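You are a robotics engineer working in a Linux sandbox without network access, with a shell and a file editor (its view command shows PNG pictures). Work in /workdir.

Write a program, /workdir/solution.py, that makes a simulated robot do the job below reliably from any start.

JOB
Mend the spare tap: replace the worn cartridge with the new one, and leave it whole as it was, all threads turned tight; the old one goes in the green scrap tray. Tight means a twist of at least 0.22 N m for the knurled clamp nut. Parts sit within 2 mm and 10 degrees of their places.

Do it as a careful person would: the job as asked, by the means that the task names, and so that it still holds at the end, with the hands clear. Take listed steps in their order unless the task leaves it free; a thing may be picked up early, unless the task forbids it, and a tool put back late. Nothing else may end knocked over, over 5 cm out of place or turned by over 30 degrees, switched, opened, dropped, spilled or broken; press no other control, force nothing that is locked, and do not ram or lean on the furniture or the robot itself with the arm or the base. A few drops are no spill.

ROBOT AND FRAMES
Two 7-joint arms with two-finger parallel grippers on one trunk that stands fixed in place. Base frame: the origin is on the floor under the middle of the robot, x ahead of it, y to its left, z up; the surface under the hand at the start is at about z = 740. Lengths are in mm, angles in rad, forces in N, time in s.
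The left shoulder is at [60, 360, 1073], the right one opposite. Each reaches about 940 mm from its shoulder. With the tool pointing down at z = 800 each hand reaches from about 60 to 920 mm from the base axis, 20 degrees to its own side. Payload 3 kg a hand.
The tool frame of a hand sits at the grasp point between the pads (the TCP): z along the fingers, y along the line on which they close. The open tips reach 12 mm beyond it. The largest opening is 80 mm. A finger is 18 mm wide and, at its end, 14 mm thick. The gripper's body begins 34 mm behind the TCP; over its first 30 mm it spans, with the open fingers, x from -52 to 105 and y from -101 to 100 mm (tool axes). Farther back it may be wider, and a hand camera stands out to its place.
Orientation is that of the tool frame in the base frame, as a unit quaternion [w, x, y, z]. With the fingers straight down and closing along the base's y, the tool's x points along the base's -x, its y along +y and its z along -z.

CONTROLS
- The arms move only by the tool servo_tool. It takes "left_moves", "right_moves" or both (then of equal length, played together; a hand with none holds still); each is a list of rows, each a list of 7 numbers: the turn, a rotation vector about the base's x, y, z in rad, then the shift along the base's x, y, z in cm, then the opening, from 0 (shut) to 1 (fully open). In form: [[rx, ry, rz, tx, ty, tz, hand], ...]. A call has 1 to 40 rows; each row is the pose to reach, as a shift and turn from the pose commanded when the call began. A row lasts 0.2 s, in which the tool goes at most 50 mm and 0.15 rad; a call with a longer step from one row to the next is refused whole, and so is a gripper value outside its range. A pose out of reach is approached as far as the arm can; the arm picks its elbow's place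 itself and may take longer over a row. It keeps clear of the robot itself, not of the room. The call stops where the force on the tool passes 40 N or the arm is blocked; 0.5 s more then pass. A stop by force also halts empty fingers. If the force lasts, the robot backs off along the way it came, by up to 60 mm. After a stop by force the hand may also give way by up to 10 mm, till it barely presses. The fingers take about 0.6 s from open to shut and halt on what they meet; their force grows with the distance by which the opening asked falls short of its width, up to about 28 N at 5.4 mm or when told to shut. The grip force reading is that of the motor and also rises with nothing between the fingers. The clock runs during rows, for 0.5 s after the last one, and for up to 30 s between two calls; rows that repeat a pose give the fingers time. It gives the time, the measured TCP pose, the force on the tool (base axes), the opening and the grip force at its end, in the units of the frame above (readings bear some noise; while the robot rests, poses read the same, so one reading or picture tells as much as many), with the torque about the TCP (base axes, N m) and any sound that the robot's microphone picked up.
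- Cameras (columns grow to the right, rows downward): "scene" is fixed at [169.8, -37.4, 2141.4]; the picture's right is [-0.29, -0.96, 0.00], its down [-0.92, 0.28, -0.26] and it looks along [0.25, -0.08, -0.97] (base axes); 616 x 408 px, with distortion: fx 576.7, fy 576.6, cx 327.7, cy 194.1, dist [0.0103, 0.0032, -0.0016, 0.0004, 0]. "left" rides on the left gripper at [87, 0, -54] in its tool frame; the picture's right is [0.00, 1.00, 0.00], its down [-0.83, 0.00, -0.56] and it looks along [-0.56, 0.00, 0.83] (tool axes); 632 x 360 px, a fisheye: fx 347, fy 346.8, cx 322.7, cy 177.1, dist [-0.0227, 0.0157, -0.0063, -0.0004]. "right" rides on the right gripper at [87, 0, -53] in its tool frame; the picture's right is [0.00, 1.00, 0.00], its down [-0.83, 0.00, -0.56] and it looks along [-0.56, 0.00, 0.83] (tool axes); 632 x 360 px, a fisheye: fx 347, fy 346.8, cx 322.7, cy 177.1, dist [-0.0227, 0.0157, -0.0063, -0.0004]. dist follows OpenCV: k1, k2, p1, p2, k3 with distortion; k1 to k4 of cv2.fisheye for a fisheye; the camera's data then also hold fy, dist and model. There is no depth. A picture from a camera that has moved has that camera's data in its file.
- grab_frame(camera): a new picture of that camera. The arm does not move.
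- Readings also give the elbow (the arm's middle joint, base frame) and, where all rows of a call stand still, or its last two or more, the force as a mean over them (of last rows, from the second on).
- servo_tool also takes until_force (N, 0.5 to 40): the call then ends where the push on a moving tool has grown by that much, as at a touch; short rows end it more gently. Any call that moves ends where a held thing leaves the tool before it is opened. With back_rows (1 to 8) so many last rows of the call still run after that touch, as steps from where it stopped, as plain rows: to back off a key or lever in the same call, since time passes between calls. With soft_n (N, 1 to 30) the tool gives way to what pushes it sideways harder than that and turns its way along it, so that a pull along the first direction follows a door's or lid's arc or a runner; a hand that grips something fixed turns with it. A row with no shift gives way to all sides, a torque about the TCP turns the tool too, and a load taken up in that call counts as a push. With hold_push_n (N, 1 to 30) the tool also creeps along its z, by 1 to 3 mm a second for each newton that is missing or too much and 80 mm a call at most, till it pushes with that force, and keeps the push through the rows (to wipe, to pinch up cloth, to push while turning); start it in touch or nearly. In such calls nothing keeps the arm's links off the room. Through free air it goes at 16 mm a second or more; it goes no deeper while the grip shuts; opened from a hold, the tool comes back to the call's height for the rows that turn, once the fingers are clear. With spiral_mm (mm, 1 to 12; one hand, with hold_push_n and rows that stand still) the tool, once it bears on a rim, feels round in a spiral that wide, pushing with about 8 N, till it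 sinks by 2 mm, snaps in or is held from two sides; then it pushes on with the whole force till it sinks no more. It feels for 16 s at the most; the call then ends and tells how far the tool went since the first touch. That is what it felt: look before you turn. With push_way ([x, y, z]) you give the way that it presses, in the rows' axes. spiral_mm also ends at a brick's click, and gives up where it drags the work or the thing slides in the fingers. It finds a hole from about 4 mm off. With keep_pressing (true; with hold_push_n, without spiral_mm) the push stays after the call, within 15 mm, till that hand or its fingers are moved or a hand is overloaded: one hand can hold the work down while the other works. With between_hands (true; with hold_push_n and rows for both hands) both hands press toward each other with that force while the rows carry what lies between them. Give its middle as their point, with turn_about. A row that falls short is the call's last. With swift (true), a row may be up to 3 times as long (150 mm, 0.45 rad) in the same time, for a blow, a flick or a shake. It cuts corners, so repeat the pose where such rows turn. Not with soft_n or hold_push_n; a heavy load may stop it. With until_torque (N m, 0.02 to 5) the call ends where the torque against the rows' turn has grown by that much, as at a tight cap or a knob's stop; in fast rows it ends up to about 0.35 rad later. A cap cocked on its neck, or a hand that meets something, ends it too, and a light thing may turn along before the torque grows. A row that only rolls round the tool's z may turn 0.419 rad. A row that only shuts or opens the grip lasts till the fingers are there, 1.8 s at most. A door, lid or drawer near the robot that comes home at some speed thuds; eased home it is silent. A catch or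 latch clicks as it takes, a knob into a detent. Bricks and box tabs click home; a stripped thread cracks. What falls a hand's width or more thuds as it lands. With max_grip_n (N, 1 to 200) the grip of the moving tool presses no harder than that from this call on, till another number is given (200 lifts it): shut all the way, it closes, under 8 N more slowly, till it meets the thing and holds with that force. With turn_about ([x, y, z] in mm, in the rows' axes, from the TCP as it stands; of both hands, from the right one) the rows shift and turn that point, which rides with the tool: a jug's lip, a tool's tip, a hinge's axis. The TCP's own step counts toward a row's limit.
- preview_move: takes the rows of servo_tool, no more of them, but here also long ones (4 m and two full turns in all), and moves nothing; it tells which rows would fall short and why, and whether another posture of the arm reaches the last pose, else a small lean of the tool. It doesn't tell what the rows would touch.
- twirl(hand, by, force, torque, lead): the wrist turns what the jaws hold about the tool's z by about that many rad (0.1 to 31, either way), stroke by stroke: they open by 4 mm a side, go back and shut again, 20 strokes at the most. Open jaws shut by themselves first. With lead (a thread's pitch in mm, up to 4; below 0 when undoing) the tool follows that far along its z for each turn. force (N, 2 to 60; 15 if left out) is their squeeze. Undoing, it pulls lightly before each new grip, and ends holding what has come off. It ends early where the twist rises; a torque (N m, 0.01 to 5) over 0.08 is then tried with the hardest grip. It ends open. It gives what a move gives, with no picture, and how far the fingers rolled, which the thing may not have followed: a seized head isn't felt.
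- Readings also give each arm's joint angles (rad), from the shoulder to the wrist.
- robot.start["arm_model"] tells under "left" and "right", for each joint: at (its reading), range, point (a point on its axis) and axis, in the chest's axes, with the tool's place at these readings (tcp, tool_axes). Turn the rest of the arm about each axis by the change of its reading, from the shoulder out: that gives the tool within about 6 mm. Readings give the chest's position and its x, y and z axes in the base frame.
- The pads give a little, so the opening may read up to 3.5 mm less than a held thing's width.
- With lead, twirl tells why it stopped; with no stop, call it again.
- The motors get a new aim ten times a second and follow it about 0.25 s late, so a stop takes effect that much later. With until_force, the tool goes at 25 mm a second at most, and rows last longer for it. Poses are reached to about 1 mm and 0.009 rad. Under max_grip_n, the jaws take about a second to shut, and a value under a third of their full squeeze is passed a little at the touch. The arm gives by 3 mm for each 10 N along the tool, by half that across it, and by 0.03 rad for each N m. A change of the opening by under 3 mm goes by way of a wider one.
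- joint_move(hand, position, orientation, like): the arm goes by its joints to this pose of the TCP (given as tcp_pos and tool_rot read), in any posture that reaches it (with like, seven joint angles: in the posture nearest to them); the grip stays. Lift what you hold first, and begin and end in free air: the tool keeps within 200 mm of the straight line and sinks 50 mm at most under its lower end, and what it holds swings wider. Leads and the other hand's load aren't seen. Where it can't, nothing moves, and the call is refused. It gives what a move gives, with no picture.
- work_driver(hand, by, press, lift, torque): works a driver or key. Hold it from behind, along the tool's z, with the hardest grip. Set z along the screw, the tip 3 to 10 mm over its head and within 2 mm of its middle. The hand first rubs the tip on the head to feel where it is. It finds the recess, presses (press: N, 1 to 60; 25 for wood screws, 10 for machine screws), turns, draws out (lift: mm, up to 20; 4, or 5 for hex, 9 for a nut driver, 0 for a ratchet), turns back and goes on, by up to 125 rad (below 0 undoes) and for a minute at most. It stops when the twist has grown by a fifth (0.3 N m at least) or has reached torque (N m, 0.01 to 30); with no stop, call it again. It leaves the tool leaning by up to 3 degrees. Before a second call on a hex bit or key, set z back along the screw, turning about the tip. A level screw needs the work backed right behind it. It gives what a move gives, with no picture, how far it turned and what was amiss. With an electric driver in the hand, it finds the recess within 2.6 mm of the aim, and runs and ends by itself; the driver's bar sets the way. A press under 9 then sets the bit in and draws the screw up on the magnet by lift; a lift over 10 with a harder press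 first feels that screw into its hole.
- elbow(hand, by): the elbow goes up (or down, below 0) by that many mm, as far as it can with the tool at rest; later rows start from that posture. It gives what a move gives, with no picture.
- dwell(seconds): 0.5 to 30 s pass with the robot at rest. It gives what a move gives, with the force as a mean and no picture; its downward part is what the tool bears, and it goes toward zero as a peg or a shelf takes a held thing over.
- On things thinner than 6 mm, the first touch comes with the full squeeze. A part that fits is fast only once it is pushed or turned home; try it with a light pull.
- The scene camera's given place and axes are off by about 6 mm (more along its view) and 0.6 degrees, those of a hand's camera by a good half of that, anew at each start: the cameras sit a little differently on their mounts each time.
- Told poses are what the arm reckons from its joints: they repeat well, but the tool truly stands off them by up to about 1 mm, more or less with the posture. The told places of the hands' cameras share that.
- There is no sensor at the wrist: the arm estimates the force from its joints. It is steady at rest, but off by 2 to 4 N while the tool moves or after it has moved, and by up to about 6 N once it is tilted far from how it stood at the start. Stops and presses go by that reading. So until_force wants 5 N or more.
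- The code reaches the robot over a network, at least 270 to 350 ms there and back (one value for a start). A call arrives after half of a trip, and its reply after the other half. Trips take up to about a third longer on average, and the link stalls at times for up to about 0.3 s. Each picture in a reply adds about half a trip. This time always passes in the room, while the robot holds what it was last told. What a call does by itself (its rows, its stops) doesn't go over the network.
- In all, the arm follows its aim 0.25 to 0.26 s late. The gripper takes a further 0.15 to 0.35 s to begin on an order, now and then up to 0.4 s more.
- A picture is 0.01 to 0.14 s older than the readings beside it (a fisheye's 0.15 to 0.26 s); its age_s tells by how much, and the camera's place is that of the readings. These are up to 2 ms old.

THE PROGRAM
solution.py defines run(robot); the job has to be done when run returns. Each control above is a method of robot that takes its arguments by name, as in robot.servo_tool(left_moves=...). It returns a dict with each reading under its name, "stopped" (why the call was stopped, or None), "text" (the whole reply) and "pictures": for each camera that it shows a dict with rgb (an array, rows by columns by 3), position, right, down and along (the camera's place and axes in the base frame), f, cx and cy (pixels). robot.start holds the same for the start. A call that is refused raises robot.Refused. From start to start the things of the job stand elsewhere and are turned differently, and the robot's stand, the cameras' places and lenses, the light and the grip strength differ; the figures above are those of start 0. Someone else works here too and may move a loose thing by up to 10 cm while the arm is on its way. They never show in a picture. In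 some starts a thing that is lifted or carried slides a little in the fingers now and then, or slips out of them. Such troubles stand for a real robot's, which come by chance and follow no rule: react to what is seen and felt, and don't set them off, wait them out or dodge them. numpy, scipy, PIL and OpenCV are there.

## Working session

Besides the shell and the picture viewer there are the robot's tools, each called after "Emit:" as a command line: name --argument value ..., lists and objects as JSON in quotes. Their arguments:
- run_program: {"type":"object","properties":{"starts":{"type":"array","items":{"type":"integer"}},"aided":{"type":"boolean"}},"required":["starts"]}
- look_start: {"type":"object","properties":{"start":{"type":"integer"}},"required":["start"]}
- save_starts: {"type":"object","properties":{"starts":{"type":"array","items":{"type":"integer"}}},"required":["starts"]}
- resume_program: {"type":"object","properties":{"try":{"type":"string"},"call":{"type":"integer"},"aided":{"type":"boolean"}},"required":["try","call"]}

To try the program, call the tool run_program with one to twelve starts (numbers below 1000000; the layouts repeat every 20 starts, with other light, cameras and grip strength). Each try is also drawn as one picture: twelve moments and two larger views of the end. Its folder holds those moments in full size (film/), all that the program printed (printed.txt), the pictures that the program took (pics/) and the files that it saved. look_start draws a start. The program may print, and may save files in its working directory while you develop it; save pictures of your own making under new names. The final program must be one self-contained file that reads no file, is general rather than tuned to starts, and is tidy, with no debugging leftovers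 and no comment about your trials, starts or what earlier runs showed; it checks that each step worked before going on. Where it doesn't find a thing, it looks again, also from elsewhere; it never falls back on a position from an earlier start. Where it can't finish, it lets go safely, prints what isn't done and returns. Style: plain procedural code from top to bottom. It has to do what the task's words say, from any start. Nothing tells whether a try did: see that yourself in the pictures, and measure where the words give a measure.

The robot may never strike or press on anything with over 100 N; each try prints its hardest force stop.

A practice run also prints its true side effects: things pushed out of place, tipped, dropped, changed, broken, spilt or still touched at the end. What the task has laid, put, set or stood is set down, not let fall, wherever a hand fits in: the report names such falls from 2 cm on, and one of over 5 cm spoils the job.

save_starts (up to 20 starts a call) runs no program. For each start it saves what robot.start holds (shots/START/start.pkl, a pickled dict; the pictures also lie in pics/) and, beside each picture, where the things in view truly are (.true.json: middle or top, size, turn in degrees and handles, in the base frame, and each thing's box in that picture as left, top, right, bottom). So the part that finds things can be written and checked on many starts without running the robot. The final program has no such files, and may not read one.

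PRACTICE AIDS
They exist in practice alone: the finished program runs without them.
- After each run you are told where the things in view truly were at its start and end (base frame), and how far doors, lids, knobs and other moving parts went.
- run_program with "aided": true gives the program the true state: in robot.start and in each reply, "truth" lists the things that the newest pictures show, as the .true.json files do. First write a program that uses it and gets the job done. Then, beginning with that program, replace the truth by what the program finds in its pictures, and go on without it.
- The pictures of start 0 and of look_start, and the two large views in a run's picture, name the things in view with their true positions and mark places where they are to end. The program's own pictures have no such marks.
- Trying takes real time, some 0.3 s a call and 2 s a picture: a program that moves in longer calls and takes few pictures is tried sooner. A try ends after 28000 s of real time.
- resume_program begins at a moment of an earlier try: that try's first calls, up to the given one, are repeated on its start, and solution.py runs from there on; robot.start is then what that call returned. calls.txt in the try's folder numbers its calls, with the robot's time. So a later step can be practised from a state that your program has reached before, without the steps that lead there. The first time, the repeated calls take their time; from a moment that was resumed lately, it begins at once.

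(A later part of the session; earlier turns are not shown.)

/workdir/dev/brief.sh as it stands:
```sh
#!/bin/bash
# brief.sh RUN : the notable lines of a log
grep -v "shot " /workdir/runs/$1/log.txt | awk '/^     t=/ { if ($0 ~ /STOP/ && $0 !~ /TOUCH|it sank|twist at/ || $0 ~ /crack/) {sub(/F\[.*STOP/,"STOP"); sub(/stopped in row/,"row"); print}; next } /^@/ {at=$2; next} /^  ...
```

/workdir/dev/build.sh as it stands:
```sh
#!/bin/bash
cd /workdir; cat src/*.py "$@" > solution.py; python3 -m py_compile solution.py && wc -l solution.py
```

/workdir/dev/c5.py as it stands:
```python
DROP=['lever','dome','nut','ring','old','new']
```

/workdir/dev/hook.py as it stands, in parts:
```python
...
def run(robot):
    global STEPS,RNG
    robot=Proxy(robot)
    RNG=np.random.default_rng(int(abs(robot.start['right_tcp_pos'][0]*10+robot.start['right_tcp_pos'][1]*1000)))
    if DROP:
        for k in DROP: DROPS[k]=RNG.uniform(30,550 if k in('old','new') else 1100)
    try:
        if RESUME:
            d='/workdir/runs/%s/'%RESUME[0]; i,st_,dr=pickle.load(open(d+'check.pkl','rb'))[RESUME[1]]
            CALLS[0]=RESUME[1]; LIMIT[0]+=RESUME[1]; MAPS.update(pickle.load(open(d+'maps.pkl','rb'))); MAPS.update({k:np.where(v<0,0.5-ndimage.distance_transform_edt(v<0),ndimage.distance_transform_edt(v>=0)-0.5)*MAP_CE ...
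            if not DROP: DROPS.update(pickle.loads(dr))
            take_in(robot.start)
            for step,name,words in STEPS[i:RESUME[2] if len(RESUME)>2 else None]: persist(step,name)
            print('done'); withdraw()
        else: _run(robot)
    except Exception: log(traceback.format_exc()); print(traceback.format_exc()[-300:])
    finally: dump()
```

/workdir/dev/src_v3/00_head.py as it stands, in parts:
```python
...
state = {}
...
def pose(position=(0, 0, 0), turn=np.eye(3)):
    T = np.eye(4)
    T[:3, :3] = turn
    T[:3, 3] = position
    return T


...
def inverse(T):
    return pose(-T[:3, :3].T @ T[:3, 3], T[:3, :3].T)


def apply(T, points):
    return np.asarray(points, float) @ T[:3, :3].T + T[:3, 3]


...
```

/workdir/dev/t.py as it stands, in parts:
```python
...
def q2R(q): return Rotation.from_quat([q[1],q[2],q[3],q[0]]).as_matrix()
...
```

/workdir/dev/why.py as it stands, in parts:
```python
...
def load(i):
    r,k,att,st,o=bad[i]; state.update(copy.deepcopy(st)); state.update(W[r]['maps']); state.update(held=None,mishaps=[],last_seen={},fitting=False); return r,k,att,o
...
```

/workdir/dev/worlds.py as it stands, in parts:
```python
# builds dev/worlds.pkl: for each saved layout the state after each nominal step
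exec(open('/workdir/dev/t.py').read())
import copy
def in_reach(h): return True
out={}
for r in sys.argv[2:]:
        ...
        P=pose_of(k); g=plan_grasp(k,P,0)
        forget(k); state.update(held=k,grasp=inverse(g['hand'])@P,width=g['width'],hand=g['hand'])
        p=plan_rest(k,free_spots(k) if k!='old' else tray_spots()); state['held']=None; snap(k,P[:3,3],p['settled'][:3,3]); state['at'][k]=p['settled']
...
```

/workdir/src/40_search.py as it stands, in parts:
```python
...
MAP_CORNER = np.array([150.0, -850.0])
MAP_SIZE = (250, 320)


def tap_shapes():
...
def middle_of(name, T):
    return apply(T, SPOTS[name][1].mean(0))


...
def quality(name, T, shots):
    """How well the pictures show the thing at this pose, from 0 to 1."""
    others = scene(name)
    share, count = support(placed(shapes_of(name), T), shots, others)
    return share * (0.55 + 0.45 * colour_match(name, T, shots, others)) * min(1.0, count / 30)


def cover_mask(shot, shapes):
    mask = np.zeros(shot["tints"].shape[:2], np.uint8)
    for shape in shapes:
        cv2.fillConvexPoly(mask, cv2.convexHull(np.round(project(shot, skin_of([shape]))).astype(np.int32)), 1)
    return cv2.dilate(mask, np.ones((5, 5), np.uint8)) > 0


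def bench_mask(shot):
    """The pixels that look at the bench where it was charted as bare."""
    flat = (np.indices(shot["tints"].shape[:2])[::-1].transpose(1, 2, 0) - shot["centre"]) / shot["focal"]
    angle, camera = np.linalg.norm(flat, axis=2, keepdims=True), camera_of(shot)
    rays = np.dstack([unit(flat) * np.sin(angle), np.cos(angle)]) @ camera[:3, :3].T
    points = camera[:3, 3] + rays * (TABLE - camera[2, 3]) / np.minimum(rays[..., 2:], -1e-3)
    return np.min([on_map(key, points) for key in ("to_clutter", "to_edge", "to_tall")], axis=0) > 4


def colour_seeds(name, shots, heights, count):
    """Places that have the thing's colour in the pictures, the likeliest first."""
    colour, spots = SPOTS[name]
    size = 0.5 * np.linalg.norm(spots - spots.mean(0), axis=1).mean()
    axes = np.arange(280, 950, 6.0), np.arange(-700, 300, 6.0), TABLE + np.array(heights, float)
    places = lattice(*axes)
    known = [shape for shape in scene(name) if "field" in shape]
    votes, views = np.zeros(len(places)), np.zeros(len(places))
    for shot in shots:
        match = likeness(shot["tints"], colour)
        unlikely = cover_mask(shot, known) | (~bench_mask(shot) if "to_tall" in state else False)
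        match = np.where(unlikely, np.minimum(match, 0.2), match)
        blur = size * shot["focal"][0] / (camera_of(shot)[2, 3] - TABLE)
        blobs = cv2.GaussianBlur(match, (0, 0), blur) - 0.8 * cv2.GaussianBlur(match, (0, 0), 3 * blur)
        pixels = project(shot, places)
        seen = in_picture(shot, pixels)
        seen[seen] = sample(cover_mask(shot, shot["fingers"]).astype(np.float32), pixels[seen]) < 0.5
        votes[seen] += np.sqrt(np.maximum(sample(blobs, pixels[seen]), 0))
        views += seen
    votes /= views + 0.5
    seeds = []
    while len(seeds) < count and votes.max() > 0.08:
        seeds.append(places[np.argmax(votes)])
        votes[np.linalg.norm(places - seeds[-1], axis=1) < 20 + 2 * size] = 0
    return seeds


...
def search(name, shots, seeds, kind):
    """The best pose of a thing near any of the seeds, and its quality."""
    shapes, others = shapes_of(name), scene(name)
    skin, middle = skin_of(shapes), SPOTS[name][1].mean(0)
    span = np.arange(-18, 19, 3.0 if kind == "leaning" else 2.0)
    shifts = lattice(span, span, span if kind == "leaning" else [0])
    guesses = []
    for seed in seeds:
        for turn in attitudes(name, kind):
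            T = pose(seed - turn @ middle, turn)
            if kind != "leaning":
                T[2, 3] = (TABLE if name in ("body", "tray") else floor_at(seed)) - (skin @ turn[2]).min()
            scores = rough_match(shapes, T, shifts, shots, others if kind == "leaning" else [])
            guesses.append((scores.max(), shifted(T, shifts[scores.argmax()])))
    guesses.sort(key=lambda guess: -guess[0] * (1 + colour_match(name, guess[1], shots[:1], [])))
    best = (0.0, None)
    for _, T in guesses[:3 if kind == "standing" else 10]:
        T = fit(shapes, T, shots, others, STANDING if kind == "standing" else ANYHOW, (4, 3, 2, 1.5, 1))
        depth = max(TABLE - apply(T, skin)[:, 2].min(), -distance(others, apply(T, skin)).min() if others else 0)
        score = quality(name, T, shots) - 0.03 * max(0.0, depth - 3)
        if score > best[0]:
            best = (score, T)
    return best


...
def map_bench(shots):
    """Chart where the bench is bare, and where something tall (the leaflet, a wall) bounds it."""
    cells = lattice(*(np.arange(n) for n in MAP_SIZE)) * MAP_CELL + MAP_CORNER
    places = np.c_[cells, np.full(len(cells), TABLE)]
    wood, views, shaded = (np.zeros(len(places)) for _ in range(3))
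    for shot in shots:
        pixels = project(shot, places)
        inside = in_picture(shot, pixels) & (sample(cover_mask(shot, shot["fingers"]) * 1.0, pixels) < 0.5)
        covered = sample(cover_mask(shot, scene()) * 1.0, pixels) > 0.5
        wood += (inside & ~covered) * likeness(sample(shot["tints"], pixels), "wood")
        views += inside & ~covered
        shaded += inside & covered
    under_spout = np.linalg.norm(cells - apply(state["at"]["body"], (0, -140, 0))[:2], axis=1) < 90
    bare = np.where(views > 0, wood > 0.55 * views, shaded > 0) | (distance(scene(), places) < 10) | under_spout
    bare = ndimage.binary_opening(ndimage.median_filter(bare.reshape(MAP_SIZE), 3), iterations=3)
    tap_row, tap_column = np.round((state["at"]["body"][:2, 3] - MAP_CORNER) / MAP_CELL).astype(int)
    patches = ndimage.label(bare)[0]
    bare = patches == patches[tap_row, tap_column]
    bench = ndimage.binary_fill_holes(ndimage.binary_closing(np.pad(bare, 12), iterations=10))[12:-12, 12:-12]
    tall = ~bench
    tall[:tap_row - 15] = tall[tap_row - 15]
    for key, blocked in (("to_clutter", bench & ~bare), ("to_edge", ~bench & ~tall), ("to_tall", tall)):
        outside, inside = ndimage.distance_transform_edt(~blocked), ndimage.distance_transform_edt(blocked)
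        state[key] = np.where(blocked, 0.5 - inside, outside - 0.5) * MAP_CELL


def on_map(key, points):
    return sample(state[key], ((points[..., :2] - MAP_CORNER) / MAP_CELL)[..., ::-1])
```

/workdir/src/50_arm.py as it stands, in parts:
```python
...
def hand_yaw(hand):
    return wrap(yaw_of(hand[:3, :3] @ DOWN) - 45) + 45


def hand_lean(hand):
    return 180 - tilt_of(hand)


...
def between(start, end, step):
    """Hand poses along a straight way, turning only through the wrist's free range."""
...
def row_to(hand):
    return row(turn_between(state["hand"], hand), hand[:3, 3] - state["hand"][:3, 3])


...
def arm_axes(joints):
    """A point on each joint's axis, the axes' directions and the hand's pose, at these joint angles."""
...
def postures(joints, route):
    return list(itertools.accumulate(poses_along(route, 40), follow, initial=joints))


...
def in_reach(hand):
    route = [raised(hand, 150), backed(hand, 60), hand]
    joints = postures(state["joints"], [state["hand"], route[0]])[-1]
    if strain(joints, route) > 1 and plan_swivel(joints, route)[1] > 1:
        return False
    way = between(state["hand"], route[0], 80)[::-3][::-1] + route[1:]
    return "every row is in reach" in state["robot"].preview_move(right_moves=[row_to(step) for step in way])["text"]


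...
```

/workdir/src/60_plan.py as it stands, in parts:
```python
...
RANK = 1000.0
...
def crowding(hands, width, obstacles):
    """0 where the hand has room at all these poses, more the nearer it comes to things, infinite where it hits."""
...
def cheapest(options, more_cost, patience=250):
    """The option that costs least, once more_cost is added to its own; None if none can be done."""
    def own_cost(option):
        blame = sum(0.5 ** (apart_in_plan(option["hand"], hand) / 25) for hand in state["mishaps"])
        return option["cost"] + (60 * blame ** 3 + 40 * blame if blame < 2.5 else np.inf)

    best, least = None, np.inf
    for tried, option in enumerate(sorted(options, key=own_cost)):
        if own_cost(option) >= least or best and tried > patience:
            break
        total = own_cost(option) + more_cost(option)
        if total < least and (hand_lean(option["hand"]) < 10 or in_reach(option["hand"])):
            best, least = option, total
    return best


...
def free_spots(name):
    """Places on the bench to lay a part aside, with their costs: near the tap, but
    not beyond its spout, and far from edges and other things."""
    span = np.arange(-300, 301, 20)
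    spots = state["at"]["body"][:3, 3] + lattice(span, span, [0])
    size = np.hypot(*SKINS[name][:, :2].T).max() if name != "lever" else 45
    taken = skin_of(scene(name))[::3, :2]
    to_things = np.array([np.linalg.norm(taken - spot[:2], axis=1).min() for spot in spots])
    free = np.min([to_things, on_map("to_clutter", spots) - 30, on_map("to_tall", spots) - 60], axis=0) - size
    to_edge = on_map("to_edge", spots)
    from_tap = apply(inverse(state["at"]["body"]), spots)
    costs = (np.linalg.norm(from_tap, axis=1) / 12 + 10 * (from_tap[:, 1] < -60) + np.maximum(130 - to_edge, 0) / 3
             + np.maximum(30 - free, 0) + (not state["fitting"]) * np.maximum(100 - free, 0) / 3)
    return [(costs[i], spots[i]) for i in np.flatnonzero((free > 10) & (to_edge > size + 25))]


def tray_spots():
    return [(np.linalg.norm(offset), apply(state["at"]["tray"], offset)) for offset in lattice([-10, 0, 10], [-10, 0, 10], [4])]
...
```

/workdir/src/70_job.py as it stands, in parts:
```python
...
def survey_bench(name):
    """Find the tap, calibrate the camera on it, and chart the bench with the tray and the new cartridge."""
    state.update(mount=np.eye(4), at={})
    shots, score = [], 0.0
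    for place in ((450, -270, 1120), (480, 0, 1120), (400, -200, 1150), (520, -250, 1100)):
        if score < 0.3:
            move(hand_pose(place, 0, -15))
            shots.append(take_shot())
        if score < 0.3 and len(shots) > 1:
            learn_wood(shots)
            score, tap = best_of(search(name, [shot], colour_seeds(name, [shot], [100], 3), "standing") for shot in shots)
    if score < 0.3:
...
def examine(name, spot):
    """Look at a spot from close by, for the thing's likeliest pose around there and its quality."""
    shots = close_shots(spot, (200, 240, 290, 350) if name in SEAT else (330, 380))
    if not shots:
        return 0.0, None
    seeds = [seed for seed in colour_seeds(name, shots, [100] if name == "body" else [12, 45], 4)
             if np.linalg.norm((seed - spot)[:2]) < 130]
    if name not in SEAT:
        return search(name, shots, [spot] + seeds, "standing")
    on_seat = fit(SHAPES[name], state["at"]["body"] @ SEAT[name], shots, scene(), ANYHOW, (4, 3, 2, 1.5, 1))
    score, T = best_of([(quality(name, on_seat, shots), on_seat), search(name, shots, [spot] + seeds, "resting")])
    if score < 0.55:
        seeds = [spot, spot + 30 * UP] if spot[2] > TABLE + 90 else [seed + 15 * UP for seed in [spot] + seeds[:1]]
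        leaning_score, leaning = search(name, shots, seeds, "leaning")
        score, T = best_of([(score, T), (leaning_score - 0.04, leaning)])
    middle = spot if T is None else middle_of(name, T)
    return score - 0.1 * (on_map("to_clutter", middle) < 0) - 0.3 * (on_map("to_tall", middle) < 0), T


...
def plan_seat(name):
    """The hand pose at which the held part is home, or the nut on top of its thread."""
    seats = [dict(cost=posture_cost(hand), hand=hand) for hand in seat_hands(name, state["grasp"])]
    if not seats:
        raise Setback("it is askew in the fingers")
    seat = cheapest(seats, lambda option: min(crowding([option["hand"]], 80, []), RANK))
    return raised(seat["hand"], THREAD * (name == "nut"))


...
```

View /workdir/dev/a.png

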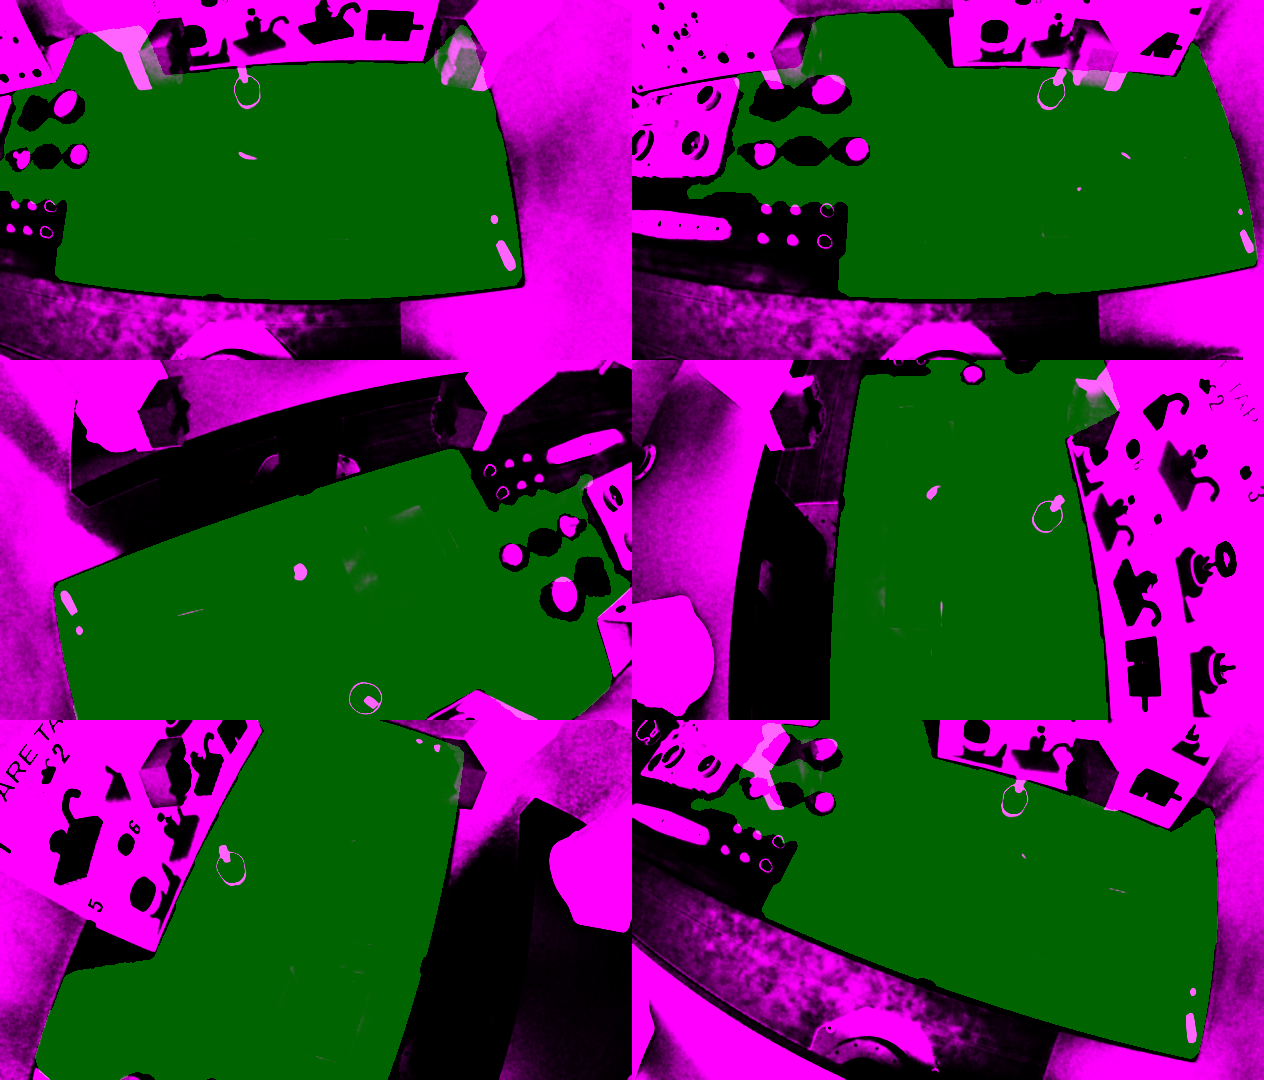

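```bash
cd /workdir && python3 - <<'E'
def sub(f,a,b):
    s=open(f).read(); assert s.count(a)==1,(f,a,s.count(a)); open(f,'w').write(s.replace(a,b))
sub('src/40_search.py','''        unlikely = cover_mask(shot, known) | (~bench_mask(shot) if "to_tall" in state else False)
        match = np.where(unlikely, np.minimum(match, 0.2), match)
''','''        match = np.where(bench_mask(shot) & ~cover_mask(shot, known), match, np.minimum(match, 0.2))
''')
sub('src/40_search.py','''for key in ("to_clutter", "to_edge", "to_tall")], axis=0) > 4''','''for key in CHARTS], axis=0) > 4''')
sub('src/40_search.py','''MAP_SIZE = (250, 320)
''','''MAP_SIZE = (250, 320)
CHARTS = ("to_clutter", "to_edge", "to_tall")
''')
sub('src/40_search.py','''    for key, blocked in (("to_clutter", bench & ~bare), ("to_edge", ~bench & ~tall), ("to_tall", tall)):''','''    for key, blocked in zip(CHARTS, (bench & ~bare, ~bench & ~tall, tall)):''')
sub('src/40_search.py','''        score = quality(name, T, shots) - 0.03 * max(0.0, depth - 3)
''','''        strange, tall = (on_map(key, middle_of(name, T)) < 0 for key in ("to_clutter", "to_tall"))
        score = quality(name, T, shots) - 0.03 * max(0.0, depth - 3) - 0.1 * strange - 0.3 * tall
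''')
sub('src/70_job.py','''    middle = spot if T is None else middle_of(name, T)
    return score - 0.1 * (on_map("to_clutter", middle) < 0) - 0.3 * (on_map("to_tall", middle) < 0), T
''','''    return score, T
''')
sub('src/70_job.py','''    state.update(mount=np.eye(4), at={})
''','''    state.update(dict.fromkeys(CHARTS, np.full(MAP_SIZE, 999.0)), mount=np.eye(4), at={})
''')
sub('src/50_arm.py','''    way = between(state["hand"], route[0], 80)[::-3][::-1] + route[1:]
    return "every row is in reach" in state["robot"].preview_move(right_moves=[row_to(step) for step in way])["text"]
''','''    rows = [row_to(step) for step in between(state["hand"], route[0], 80)[::-3][::-1] + route[1:]]
    return hand_lean(hand) < 10 or "every row is in reach" in state["robot"].preview_move(right_moves=rows)["text"]
''')
sub('src/60_plan.py','''        if total < least and (hand_lean(option["hand"]) < 10 or in_reach(option["hand"])):''','''        if total < least and in_reach(option["hand"]):''')
sub('src/70_job.py','''    seat = cheapest(seats, lambda option: min(crowding([option["hand"]], 80, []), RANK))
''','''    seat = cheapest(seats, lambda option: min(crowding([option["hand"]], 80, []), RANK)) or seats[0]
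''')
s=open('dev/t.py').read()
s+='''
S0=pickle.load(open('/workdir/shots/0/start.pkl','rb'))
class Mock:
    n=0
    def preview_move(s,**k): Mock.n+=1; return {'text':'every row is in reach'}
state.update(dict.fromkeys(CHARTS, np.full(MAP_SIZE, 999.0)),robot=Mock(),arm=S0['arm_model']['right'],chest=pose((0,0,1073)),joints=np.array(S0['right_joint angles']),hand=pose(S0['right_tcp_pos'],q2R(S0['right_tool_rot'])),bumped=False,opening=1.0)
def goto(h): state['joints']=postures(state['joints'],[state['hand'],h])[-1]; state['hand']=h
'''
open('dev/t.py','w').write(s)
sub('dev/worlds.py','def in_reach(h): return True\n','''_ir=in_reach
def in_reach(h):
    r=_ir(h)
    if not r: print('  reject',h[:3,3],hand_yaw(h).round())
    return r
''')
sub('dev/worlds.py',"width=g['width'],hand=g['hand'])","width=g['width']); goto(g['hand'])")
E
(python3 dev/worlds.py dev/w0.pkl 012_start20 012_start21 012_start22 012_start23 012_start24 022_start3 > dev/o1.txt 2>&1 &
python3 dev/worlds.py dev/w1.pkl 012_start25 012_start26 012_start27 012_start28 012_start29 019_start16 > dev/o2.txt 2>&1; wait); cat dev/o1.txt dev/o2.txt | head -70
```

```text
  reject [779.99  72.67 767.  ] 30.0
  reject [779.99  72.67 767.  ] 45.0
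  reject [779.99  72.67 767.  ] 15.0
  reject [779.99  72.67 767.  ] 60.0
  reject [779.99  72.67 767.  ] 0.0
  reject [779.99  72.67 767.  ] 30.0
start20 tap [ 560. -187.] l[  5 175] d[-20 240] n[   0 -220] r[  0 120] o[117 183] y36 y-50 y50 y55 y30 5s
start21 tap [ 510. -187.] l[  49 -225] d[ 60 200] n[120 260] r[-20 260] o[-45 165] y8 y-75 y10 y45 y-10 6s
start22 tap [ 560. -237.] l[  89 -195] d[120 220] n[200 260] r[-20 260] o[-45 165] y55 y115 y30 y40 y10 5s
  reject [810.52  12.85 767.  ] 30.0
  reject [810.52  12.85 767.  ] 45.0
  reject [810.52  12.85 767.  ] 15.0
  reject [810.52  12.85 767.  ] 60.0
  reject [810.52  12.85 767.  ] 0.0
  reject [810.52  12.85 767.  ] -15.0
  reject [810.52  12.85 767.  ] 90.0
  reject [810.52  12.85 767.  ] -30.0
  reject [810.52  12.85 767.  ] -45.0
  reject [810.52  12.85 767.  ] 120.0
  reject [810.52  12.85 767.  ] -60.0
  reject [810.52  12.85 767.  ] 135.0
  reject [810.52  12.85 767.  ] 150.0
  reject [810.52  12.85 767.  ] 165.0
  reject [810.52  12.85 767.  ] 180.0
  reject [810.52  12.85 767.  ] 195.0
  reject [810.52  12.85 767.  ] 30.0
  reject [810.52  12.85 767.  ] 45.0
  reject [810.52  12.85 767.  ] 15.0
  reject [810.52  12.85 767.  ] 0.0
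  reject [810.52  12.85 767.  ] -15.0
  reject [810.52  12.85 767.  ] -30.0
  reject [810.52  12.85 767.  ] -45.0
  reject [810.52  12.85 767.  ] 135.0
  reject [810.52  12.85 767.  ] 150.0
  reject [810.52  12.85 767.  ] 165.0
  reject [810.52  12.85 767.  ] 180.0
  reject [810.52  12.85 767.  ] 195.0
  reject [810.52  12.85 767.  ] 35.0
  reject [810.52  12.85 767.  ] 20.0
  reject [810.52  12.85 767.  ] 50.0
  reject [810.52  12.85 767.  ] 65.0
  reject [810.52  12.85 767.  ] 5.0
  reject [810.52  12.85 767.  ] 80.0
  reject [810.52  12.85 767.  ] -10.0
  reject [810.52  12.85 767.  ] 95.0
  reject [810.52  12.85 767.  ] -25.0
  reject [810.52  12.85 767.  ] 110.0
  reject [810.52  12.85 767.  ] -40.0
  reject [810.52  12.85 767.  ] 125.0
  reject [810.52  12.85 767.  ] -55.0
  reject [810.52  12.85 767.  ] 140.0
  reject [810.52  12.85 767.  ] 155.0
  reject [810.52  12.85 767.  ] 170.0
  reject [810.52  12.85 767.  ] 185.0
  reject [810.52  12.85 767.  ] 200.0
  reject [810.52  12.85 767.  ] 35.0
  reject [810.52  12.85 767.  ] 20.0
  reject [810.52  12.85 767.  ] 50.0
  reject [810.52  12.85 767.  ] 5.0
  reject [810.52  12.85 767.  ] -10.0
  reject [810.52  12.85 767.  ] -25.0
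  reject [810.52  12.85 767.  ] -40.0
  reject [810.52  12.85 767.  ] 125.0
  reject [810.52  12.85 767.  ] -55.0
  reject [810.52  12.85 767.  ] 140.0
  reject [810.52  12.85 767.  ] 155.0
  reject [810.52  12.85 767.  ] 170.0
  reject [810.52  12.85 767.  ] 185.0
  reject [810.52  12.85 767.  ] 200.0
  reject [810.52  32.85 767.  ] 30.0
```

```bash
cd /workdir && python3 - <<'E'
def sub(f,a,b):
    s=open(f).read(); assert s.count(a)==1,(f,a,s.count(a)); open(f,'w').write(s.replace(a,b))
sub('src/60_plan.py','''    from_tap = apply(inverse(state["at"]["body"]), spots)
    costs = (np.linalg.norm(from_tap, axis=1) / 12 + 10 * (from_tap[:, 1] < -60) + np.maximum(130 - to_edge, 0) / 3
             + np.maximum(30 - free, 0) + (not state["fitting"]) * np.maximum(100 - free, 0) / 3)
    return [(costs[i], spots[i]) for i in np.flatnonzero((free > 10) & (to_edge > size + 25))]
''','''    from_tap = apply(inverse(state["at"]["body"]), spots)
    stretch = np.linalg.norm((spots - arm_axes(state["joints"])[0][0])[:, :2], axis=1)
    costs = (np.linalg.norm(from_tap, axis=1) / 12 + 8 * (from_tap[:, 1] < -60) + np.maximum(stretch - 700, 0) / 4
             + np.maximum(130 - to_edge, 0) / 3 + np.maximum(30 - free, 0)
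             + (not state["fitting"]) * np.maximum(100 - free, 0) / 3)
    return [(costs[i], spots[i]) for i in np.flatnonzero((free > 10) & (to_edge > size + 25) & (stretch < 790))]
''')
E
(python3 dev/worlds.py dev/w0.pkl 012_start20 012_start21 012_start22 012_start23 012_start24 022_start3 > dev/o1.txt 2>&1 &
python3 dev/worlds.py dev/w1.pkl 012_start25 012_start26 012_start27 012_start28 012_start29 019_start16 > dev/o2.txt 2>&1; wait); cat dev/o1.txt dev/o2.txt | head -50
sed -i "s/state.setdefault('arm',/state.setdefault('bumped',False); state.setdefault('arm',/" dev/hook.py; dev/build.sh dev/hook.py
```

```text
start20 tap [ 560. -187.] l[  5 175] d[-20 240] n[   0 -220] r[  0 120] o[117 183] y36 y-50 y50 y55 y30 4s
start21 tap [ 510. -187.] l[  49 -225] d[ 60 200] n[120 240] r[-20 260] o[-45 165] y8 y-75 y-10 y45 y-10 7s
start22 tap [ 560. -237.] l[  89 -195] d[120 220] n[ -40 -200] r[-20 260] o[-45 165] y55 y115 y30 y40 y10 6s
start23 tap [ 611. -187.] l[-15 175] d[100 120] n[-20 240] r[  0 120] o[ 86 229] y-22 y-50 y30 y60 y30 5s
start24 tap [ 560. -187.] l[  89 -195] d[ 60 140] n[ 140 -240] r[ -40 -200] o[-45 165] y-9 y30 y-70 y30 y10 7s
start3 tap [ 610. -187.] l[-15 175] d[100 120] n[-20 240] r[  0 120] o[ 87 229] y-22 y-50 y30 y60 y30 5s
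start25 tap [ 460. -187.] l[  49 -225] d[ -80 -160] n[  0 260] r[ 60 240] o[-45 165] y-29 y-35 y35 y30 y-10 6s
start26 tap [ 560. -187.] l[  49 -225] d[ 80 220] n[-20 260] r[ 40 160] o[-45 165] y-31 y190 y100 y40 y-10 3s
start27 tap [ 510. -187.] l[  49 -225] d[ 40 120] n[-60 200] r[ 100 -220] o[ 45 226] y1 y35 y30 y110 y-10 5s
start28 tap [ 460. -187.] l[  49 -225] d[ -80 -160] n[  80 -180] r[ 40 160] o[-45 165] y-13 y190 y10 y30 y-10 5s
start29 tap [ 560. -187.] l[  49 -225] d[ 80 200] n[-20 260] r[160 220] o[-45 165] y-14 y-30 y100 y30 y-10 6s
start16 tap [ 510. -287.] l[ -10 -247] d[ 60 140] n[140 260] r[100  60] o[-45 165] y-13 y-10 y30 y30 y-70 4s
1806 solution.py
```

Emit:
run_program --starts '[4,6,11,12]' --aided true

```text
start 4: the program ran to its end; ended at 529 s after 254 calls; force stops 0; side effects: none; picture: runs/028_start4/film.png
truly, at the start (base frame, mm): new cartridge middle [663.0, 62.0, 779.0], turned -9.0 degrees; spare tap lever middle [526.0, -187.0, 902.0], turned -90.0 degrees; brass dome middle [560.0, -187.0, 869.0], turned -90.0 degrees; green scrap tray top [515.0, -22.0, 744.0], turned -90.0 degrees; spare tap body middle [560.0, -225.0, 808.0], turned -90.0 degrees; blue jet middle [485.0, 158.0, 757.0], turned -90.0 degrees; blue jet middle [525.0, 158.0, 757.0], turned -90.0 degrees; green scrap tray middle [515.0, -22.0, 754.0], turned -90.0 degrees; white jet middle [485.0, 203.0, 757.0], turned -90.0 degrees; white jet middle [525.0, 203.0, 757.0], turned -90.0 degrees; jet holder middle [505.0, 203.0, 747.0], turned -90.0 degrees; white jet middle [485.0, 248.0, 757.0], turned -90.0 degrees; white jet middle [525.0, 248.0, 757.0], turned -90.0 degrees; knurled hub nut middle [615.0, 128.0, 749.0],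 turned -90.0 degrees; salt strainer middle [615.0, 198.0, 756.0], turned -90.0 degrees; tap leaflet middle [800.0, -101.0, 888.0], turned -97.0 degrees
truly, at the end (base frame, mm): new cartridge middle [560.0, -187.0, 868.0], turned 90.0 degrees; spare tap lever middle [526.0, -187.0, 902.0], turned -90.0 degrees; brass dome middle [560.0, -187.0, 869.0], turned -90.0 degrees; worn cartridge middle [514.0, -23.0, 783.0], turned -60.0 degrees; green scrap tray top [515.0, -22.0, 744.0], turned -90.0 degrees; green scrap tray middle [515.0, -22.0, 754.0], turned -90.0 degrees; spare tap body middle [559.0, -225.0, 808.0], turned -91.0 degrees; tap leaflet middle [800.0, -101.0, 888.0], turned -97.0 degrees; blue jet middle [525.0, 158.0, 757.0], turned -90.0 degrees; blue jet middle [485.0, 158.0, 757.0], turned -90.0 degrees; knurled hub nut middle [615.0, 128.0, 749.0], turned -90.0 degrees; white jet middle [525.0, 203.0, 757.0], turned -90.0 degrees; white jet middle [485.0, 203.0, 757.0], turned -90.0 degrees; jet holder middle [505.0, 203.0, 747.0], turned -90.0 degrees; salt strainer middle [615.0, 198.0, 756.0], turned -90.0 degrees; salt cap middle [705.0, 178.0, 756.0], turned -90.0 degrees
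old: it slipped out of the fingers
The tap is mended.

start 6: the program ran to its end; ended at 518 s after 246 calls; force stops 0; side effects: none; picture: runs/028_start6/film.png
truly, at the start (base frame, mm): new cartridge middle [693.0, -38.0, 779.0], turned -121.0 degrees; spare tap lever middle [526.0, -187.0, 902.0], turned -90.0 degrees; brass dome middle [560.0, -187.0, 869.0], turned -90.0 degrees; green scrap tray top [515.0, -22.0, 744.0], turned -90.0 degrees; knurled hub nut middle [615.0, 128.0, 749.0], turned -90.0 degrees; salt cap middle [705.0, 178.0, 756.0], turned -90.0 degrees; blue jet middle [525.0, 158.0, 757.0], turned -90.0 degrees; green scrap tray middle [515.0, -22.0, 754.0], turned -90.0 degrees; salt strainer middle [615.0, 198.0, 756.0], turned -90.0 degrees; blue jet middle [485.0, 158.0, 757.0], turned -90.0 degrees; white jet middle [525.0, 203.0, 757.0], turned -90.0 degrees; white jet middle [485.0, 203.0, 757.0], turned -90.0 degrees; jet holder middle [505.0, 203.0, 747.0], turned -90.0 degrees; white jet middle [525.0, 248.0, 757.0], turned -90.0 degrees; pump cover middle [705.0, 273.0, 757.0], turned -90.0 degrees; spare tap body middle [560.0, -225.0, 808.0], turned -90.0 degrees
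truly, at the end (base frame, mm): new cartridge middle [559.0, -187.0, 868.0], turned -90.0 degrees; spare tap lever middle [526.0, -186.0, 902.0], turned -90.0 degrees; brass dome middle [559.0, -186.0, 869.0], turned -60.0 degrees; worn cartridge middle [514.0, -22.0, 783.0], turned -60.0 degrees; green scrap tray top [515.0, -22.0, 744.0], turned -90.0 degrees; green scrap tray middle [515.0, -22.0, 754.0], turned -90.0 degrees; spare tap body middle [559.0, -225.0, 808.0], turned -90.0 degrees; blue jet middle [525.0, 158.0, 757.0], turned -90.0 degrees; blue jet middle [485.0, 158.0, 757.0], turned -90.0 degrees; knurled hub nut middle [615.0, 128.0, 749.0], turned -90.0 degrees; white jet middle [525.0, 203.0, 757.0], turned -90.0 degrees; white jet middle [485.0, 203.0, 757.0], turned -90.0 degrees; tap leaflet middle [764.0, -295.0, 888.0], turned -78.0 degrees; jet holder middle [505.0, 203.0, 747.0], turned -90.0 degrees; salt strainer middle [615.0, 198.0, 756.0], turned -90.0 degrees; salt cap middle [705.0, 178.0, 756.0], turned -90.0 degrees
The tap is mended.

start 11: the program ran to its end; ended at 517 s after 246 calls; force stops 0; side effects: none; picture: runs/028_start11/film.png
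truly, at the start (base frame, mm): new cartridge middle [663.0, -28.0, 779.0], turned 104.0 degrees; spare tap lever middle [526.0, -187.0, 902.0], turned -90.0 degrees; brass dome middle [560.0, -187.0, 869.0], turned -90.0 degrees; green scrap tray top [515.0, -22.0, 744.0], turned -90.0 degrees; salt cap middle [705.0, 178.0, 756.0], turned -90.0 degrees; knurled hub nut middle [615.0, 128.0, 749.0], turned -90.0 degrees; salt strainer middle [615.0, 198.0, 756.0], turned -90.0 degrees; blue jet middle [525.0, 158.0, 757.0], turned -90.0 degrees; pump cover middle [705.0, 273.0, 757.0], turned -90.0 degrees; white jet middle [525.0, 203.0, 757.0], turned -90.0 degrees; pump impeller middle [615.0, 278.0, 754.0], turned -90.0 degrees; white jet middle [525.0, 248.0, 757.0], turned -90.0 degrees; blue jet middle [485.0, 158.0, 757.0], turned -90.0 degrees; white jet middle [485.0, 203.0, 757.0], turned -90.0 degrees; jet holder middle [505.0, 203.0, 747.0], turned -90.0 degrees; white jet middle [485.0, 248.0, 757.0], turned -90.0 degrees
truly, at the end (base frame, mm): new cartridge middle [560.0, -187.0, 868.0], turned 91.0 degrees; spare tap lever middle [526.0, -188.0, 902.0], turned -89.0 degrees; brass dome middle [560.0, -187.0, 869.0], turned -75.0 degrees; worn cartridge middle [514.0, -22.0, 783.0], turned -60.0 degrees; green scrap tray top [515.0, -22.0, 744.0], turned -90.0 degrees; green scrap tray middle [515.0, -22.0, 754.0], turned -90.0 degrees; spare tap body middle [560.0, -225.0, 808.0], turned -90.0 degrees; blue jet middle [525.0, 158.0, 757.0], turned -90.0 degrees; blue jet middle [485.0, 158.0, 757.0], turned -90.0 degrees; knurled hub nut middle [615.0, 128.0, 749.0], turned -90.0 degrees; white jet middle [525.0, 203.0, 757.0], turned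 -90.0 degrees; white jet middle [485.0, 203.0, 757.0], turned -90.0 degrees; tap leaflet middle [831.0, -194.0, 888.0], turned -90.0 degrees; jet holder middle [505.0, 203.0, 747.0], turned -90.0 degrees; salt strainer middle [615.0, 198.0, 756.0], turned -90.0 degrees; salt cap middle [705.0, 178.0, 756.0], turned -90.0 degrees
The tap is mended.

start 12: the program ran to its end; ended at 488 s after 240 calls; force stops 0; side effects: none; picture: runs/028_start12/film.png
truly, at the start (base frame, mm): new cartridge middle [649.0, -181.0, 779.0], turned -128.0 degrees; spare tap lever middle [476.0, -187.0, 902.0], turned -90.0 degrees; brass dome middle [510.0, -187.0, 869.0], turned -90.0 degrees; green scrap tray top [465.0, -22.0, 744.0], turned -90.0 degrees; blue jet middle [435.0, 158.0, 757.0], turned -90.0 degrees; blue jet middle [475.0, 158.0, 757.0], turned -90.0 degrees; green scrap tray middle [465.0, -22.0, 754.0], turned -90.0 degrees; white jet middle [435.0, 203.0, 757.0], turned -90.0 degrees; white jet middle [475.0, 203.0, 757.0], turned -90.0 degrees; jet holder middle [455.0, 203.0, 747.0], turned -90.0 degrees; spare tap body middle [510.0, -225.0, 808.0], turned -90.0 degrees; tap leaflet middle [770.0, -285.0, 888.0], turned -93.0 degrees; knurled hub nut middle [565.0, 128.0, 749.0], turned -90.0 degrees; white jet middle [435.0, 248.0, 757.0], turned -90.0 degrees; white jet middle [475.0, 248.0, 757.0], turned -90.0 degrees; salt strainer middle [565.0, 198.0, 756.0], turned -90.0 degrees
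truly, at the end (base frame, mm): new cartridge middle [510.0, -186.0, 868.0], turned -91.0 degrees; spare tap lever middle [476.0, -186.0, 902.0], turned -91.0 degrees; brass dome middle [510.0, -186.0, 869.0], turned -91.0 degrees; worn cartridge middle [465.0, -23.0, 783.0], turned -60.0 degrees; green scrap tray top [465.0, -22.0, 744.0], turned -90.0 degrees; green scrap tray middle [465.0, -22.0, 754.0], turned -90.0 degrees; spare tap body middle [509.0, -225.0, 808.0], turned -91.0 degrees; blue jet middle [475.0, 158.0, 757.0], turned -90.0 degrees; blue jet middle [435.0, 158.0, 757.0], turned -90.0 degrees; knurled hub nut middle [565.0, 128.0, 749.0], turned -90.0 degrees; white jet middle [475.0, 203.0, 757.0], turned -90.0 degrees; white jet middle [435.0, 203.0, 757.0], turned -90.0 degrees; jet holder middle [455.0, 203.0, 747.0], turned -90.0 degrees; salt strainer middle [565.0, 198.0, 756.0], turned -90.0 degrees; salt cap middle [655.0, 178.0, 756.0], turned -90.0 degrees; white jet middle [475.0, 248.0, 757.0], turned -90.0 degrees
The tap is mended.
```

```bash
cd /workdir; for s in 4 6 11 12; do echo == $s; dev/brief.sh 028_start$s 200; grep -c swivel_to runs/028_start$s/log.txt; done
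```

```text
== 4
 check_grasp lever False q=0.48 c=[ 526.5 -187.7 927.1] yaw -0.3 tilt 5.7 TRUE lever(c=[526, -187, 928] yaw -90 tilt 5) 
 t=230 [ 560.2 -186.5 935.3] y0 t0 STOP row 10: the held thing left the tool 
 !! pick old it slipped out of the fingers (@104)
 examine old 0.43 q=0.43 c=[ 559.7 -187. 866.8] yaw 1.4 tilt 1 TRUE old(c=[560, -187, 868] yaw -90 tilt 0) 7.7s
1
== 6
0
== 11
1
== 12
0
```

View /workdir/runs/028_start6/film.png

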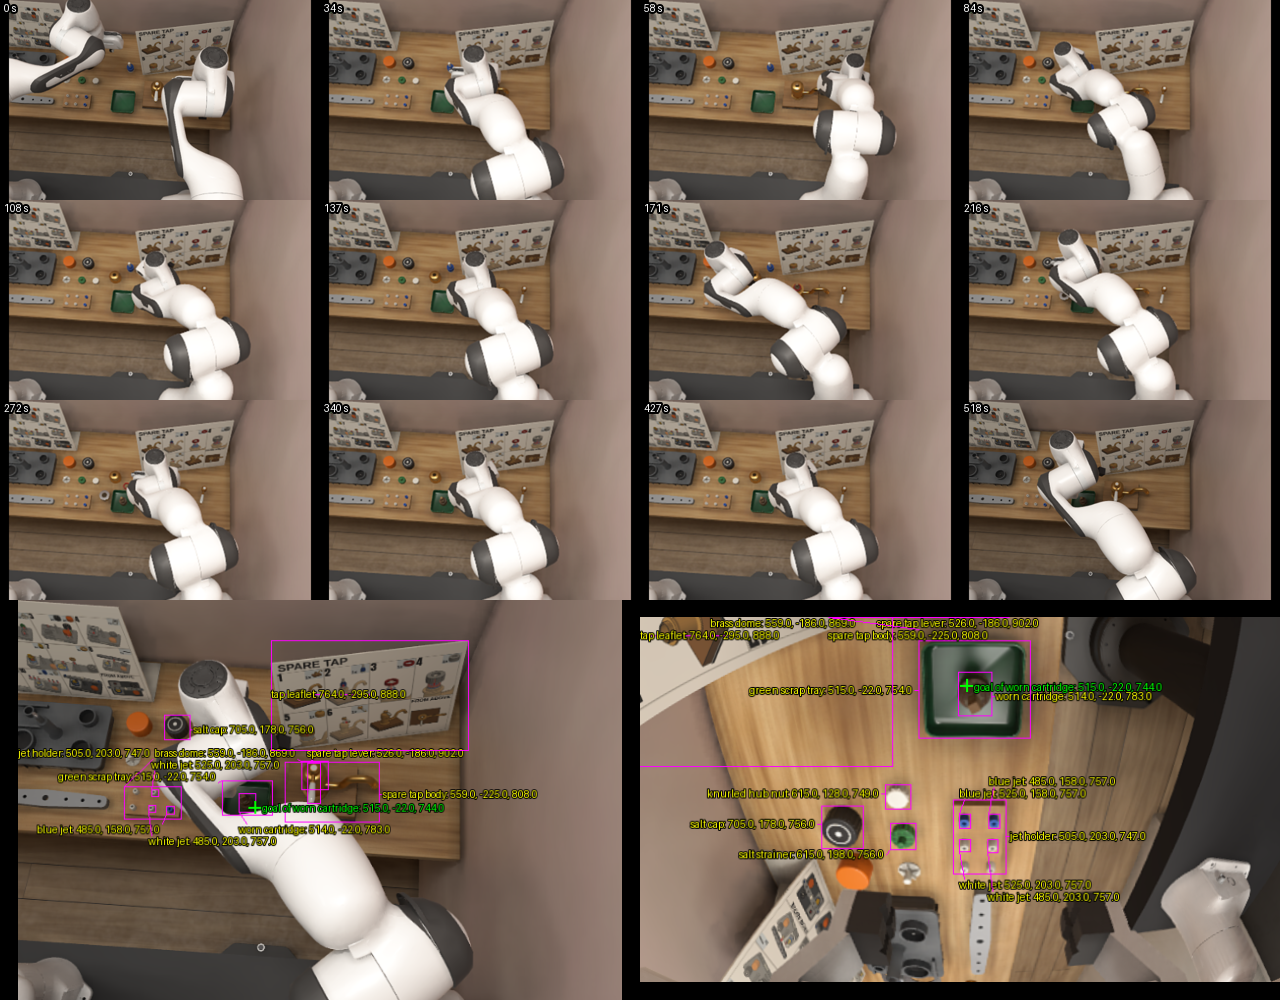

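```bash
cd /workdir && dev/build.sh dev/hook.py dev/c5.py
```

```text
1807 solution.py
```

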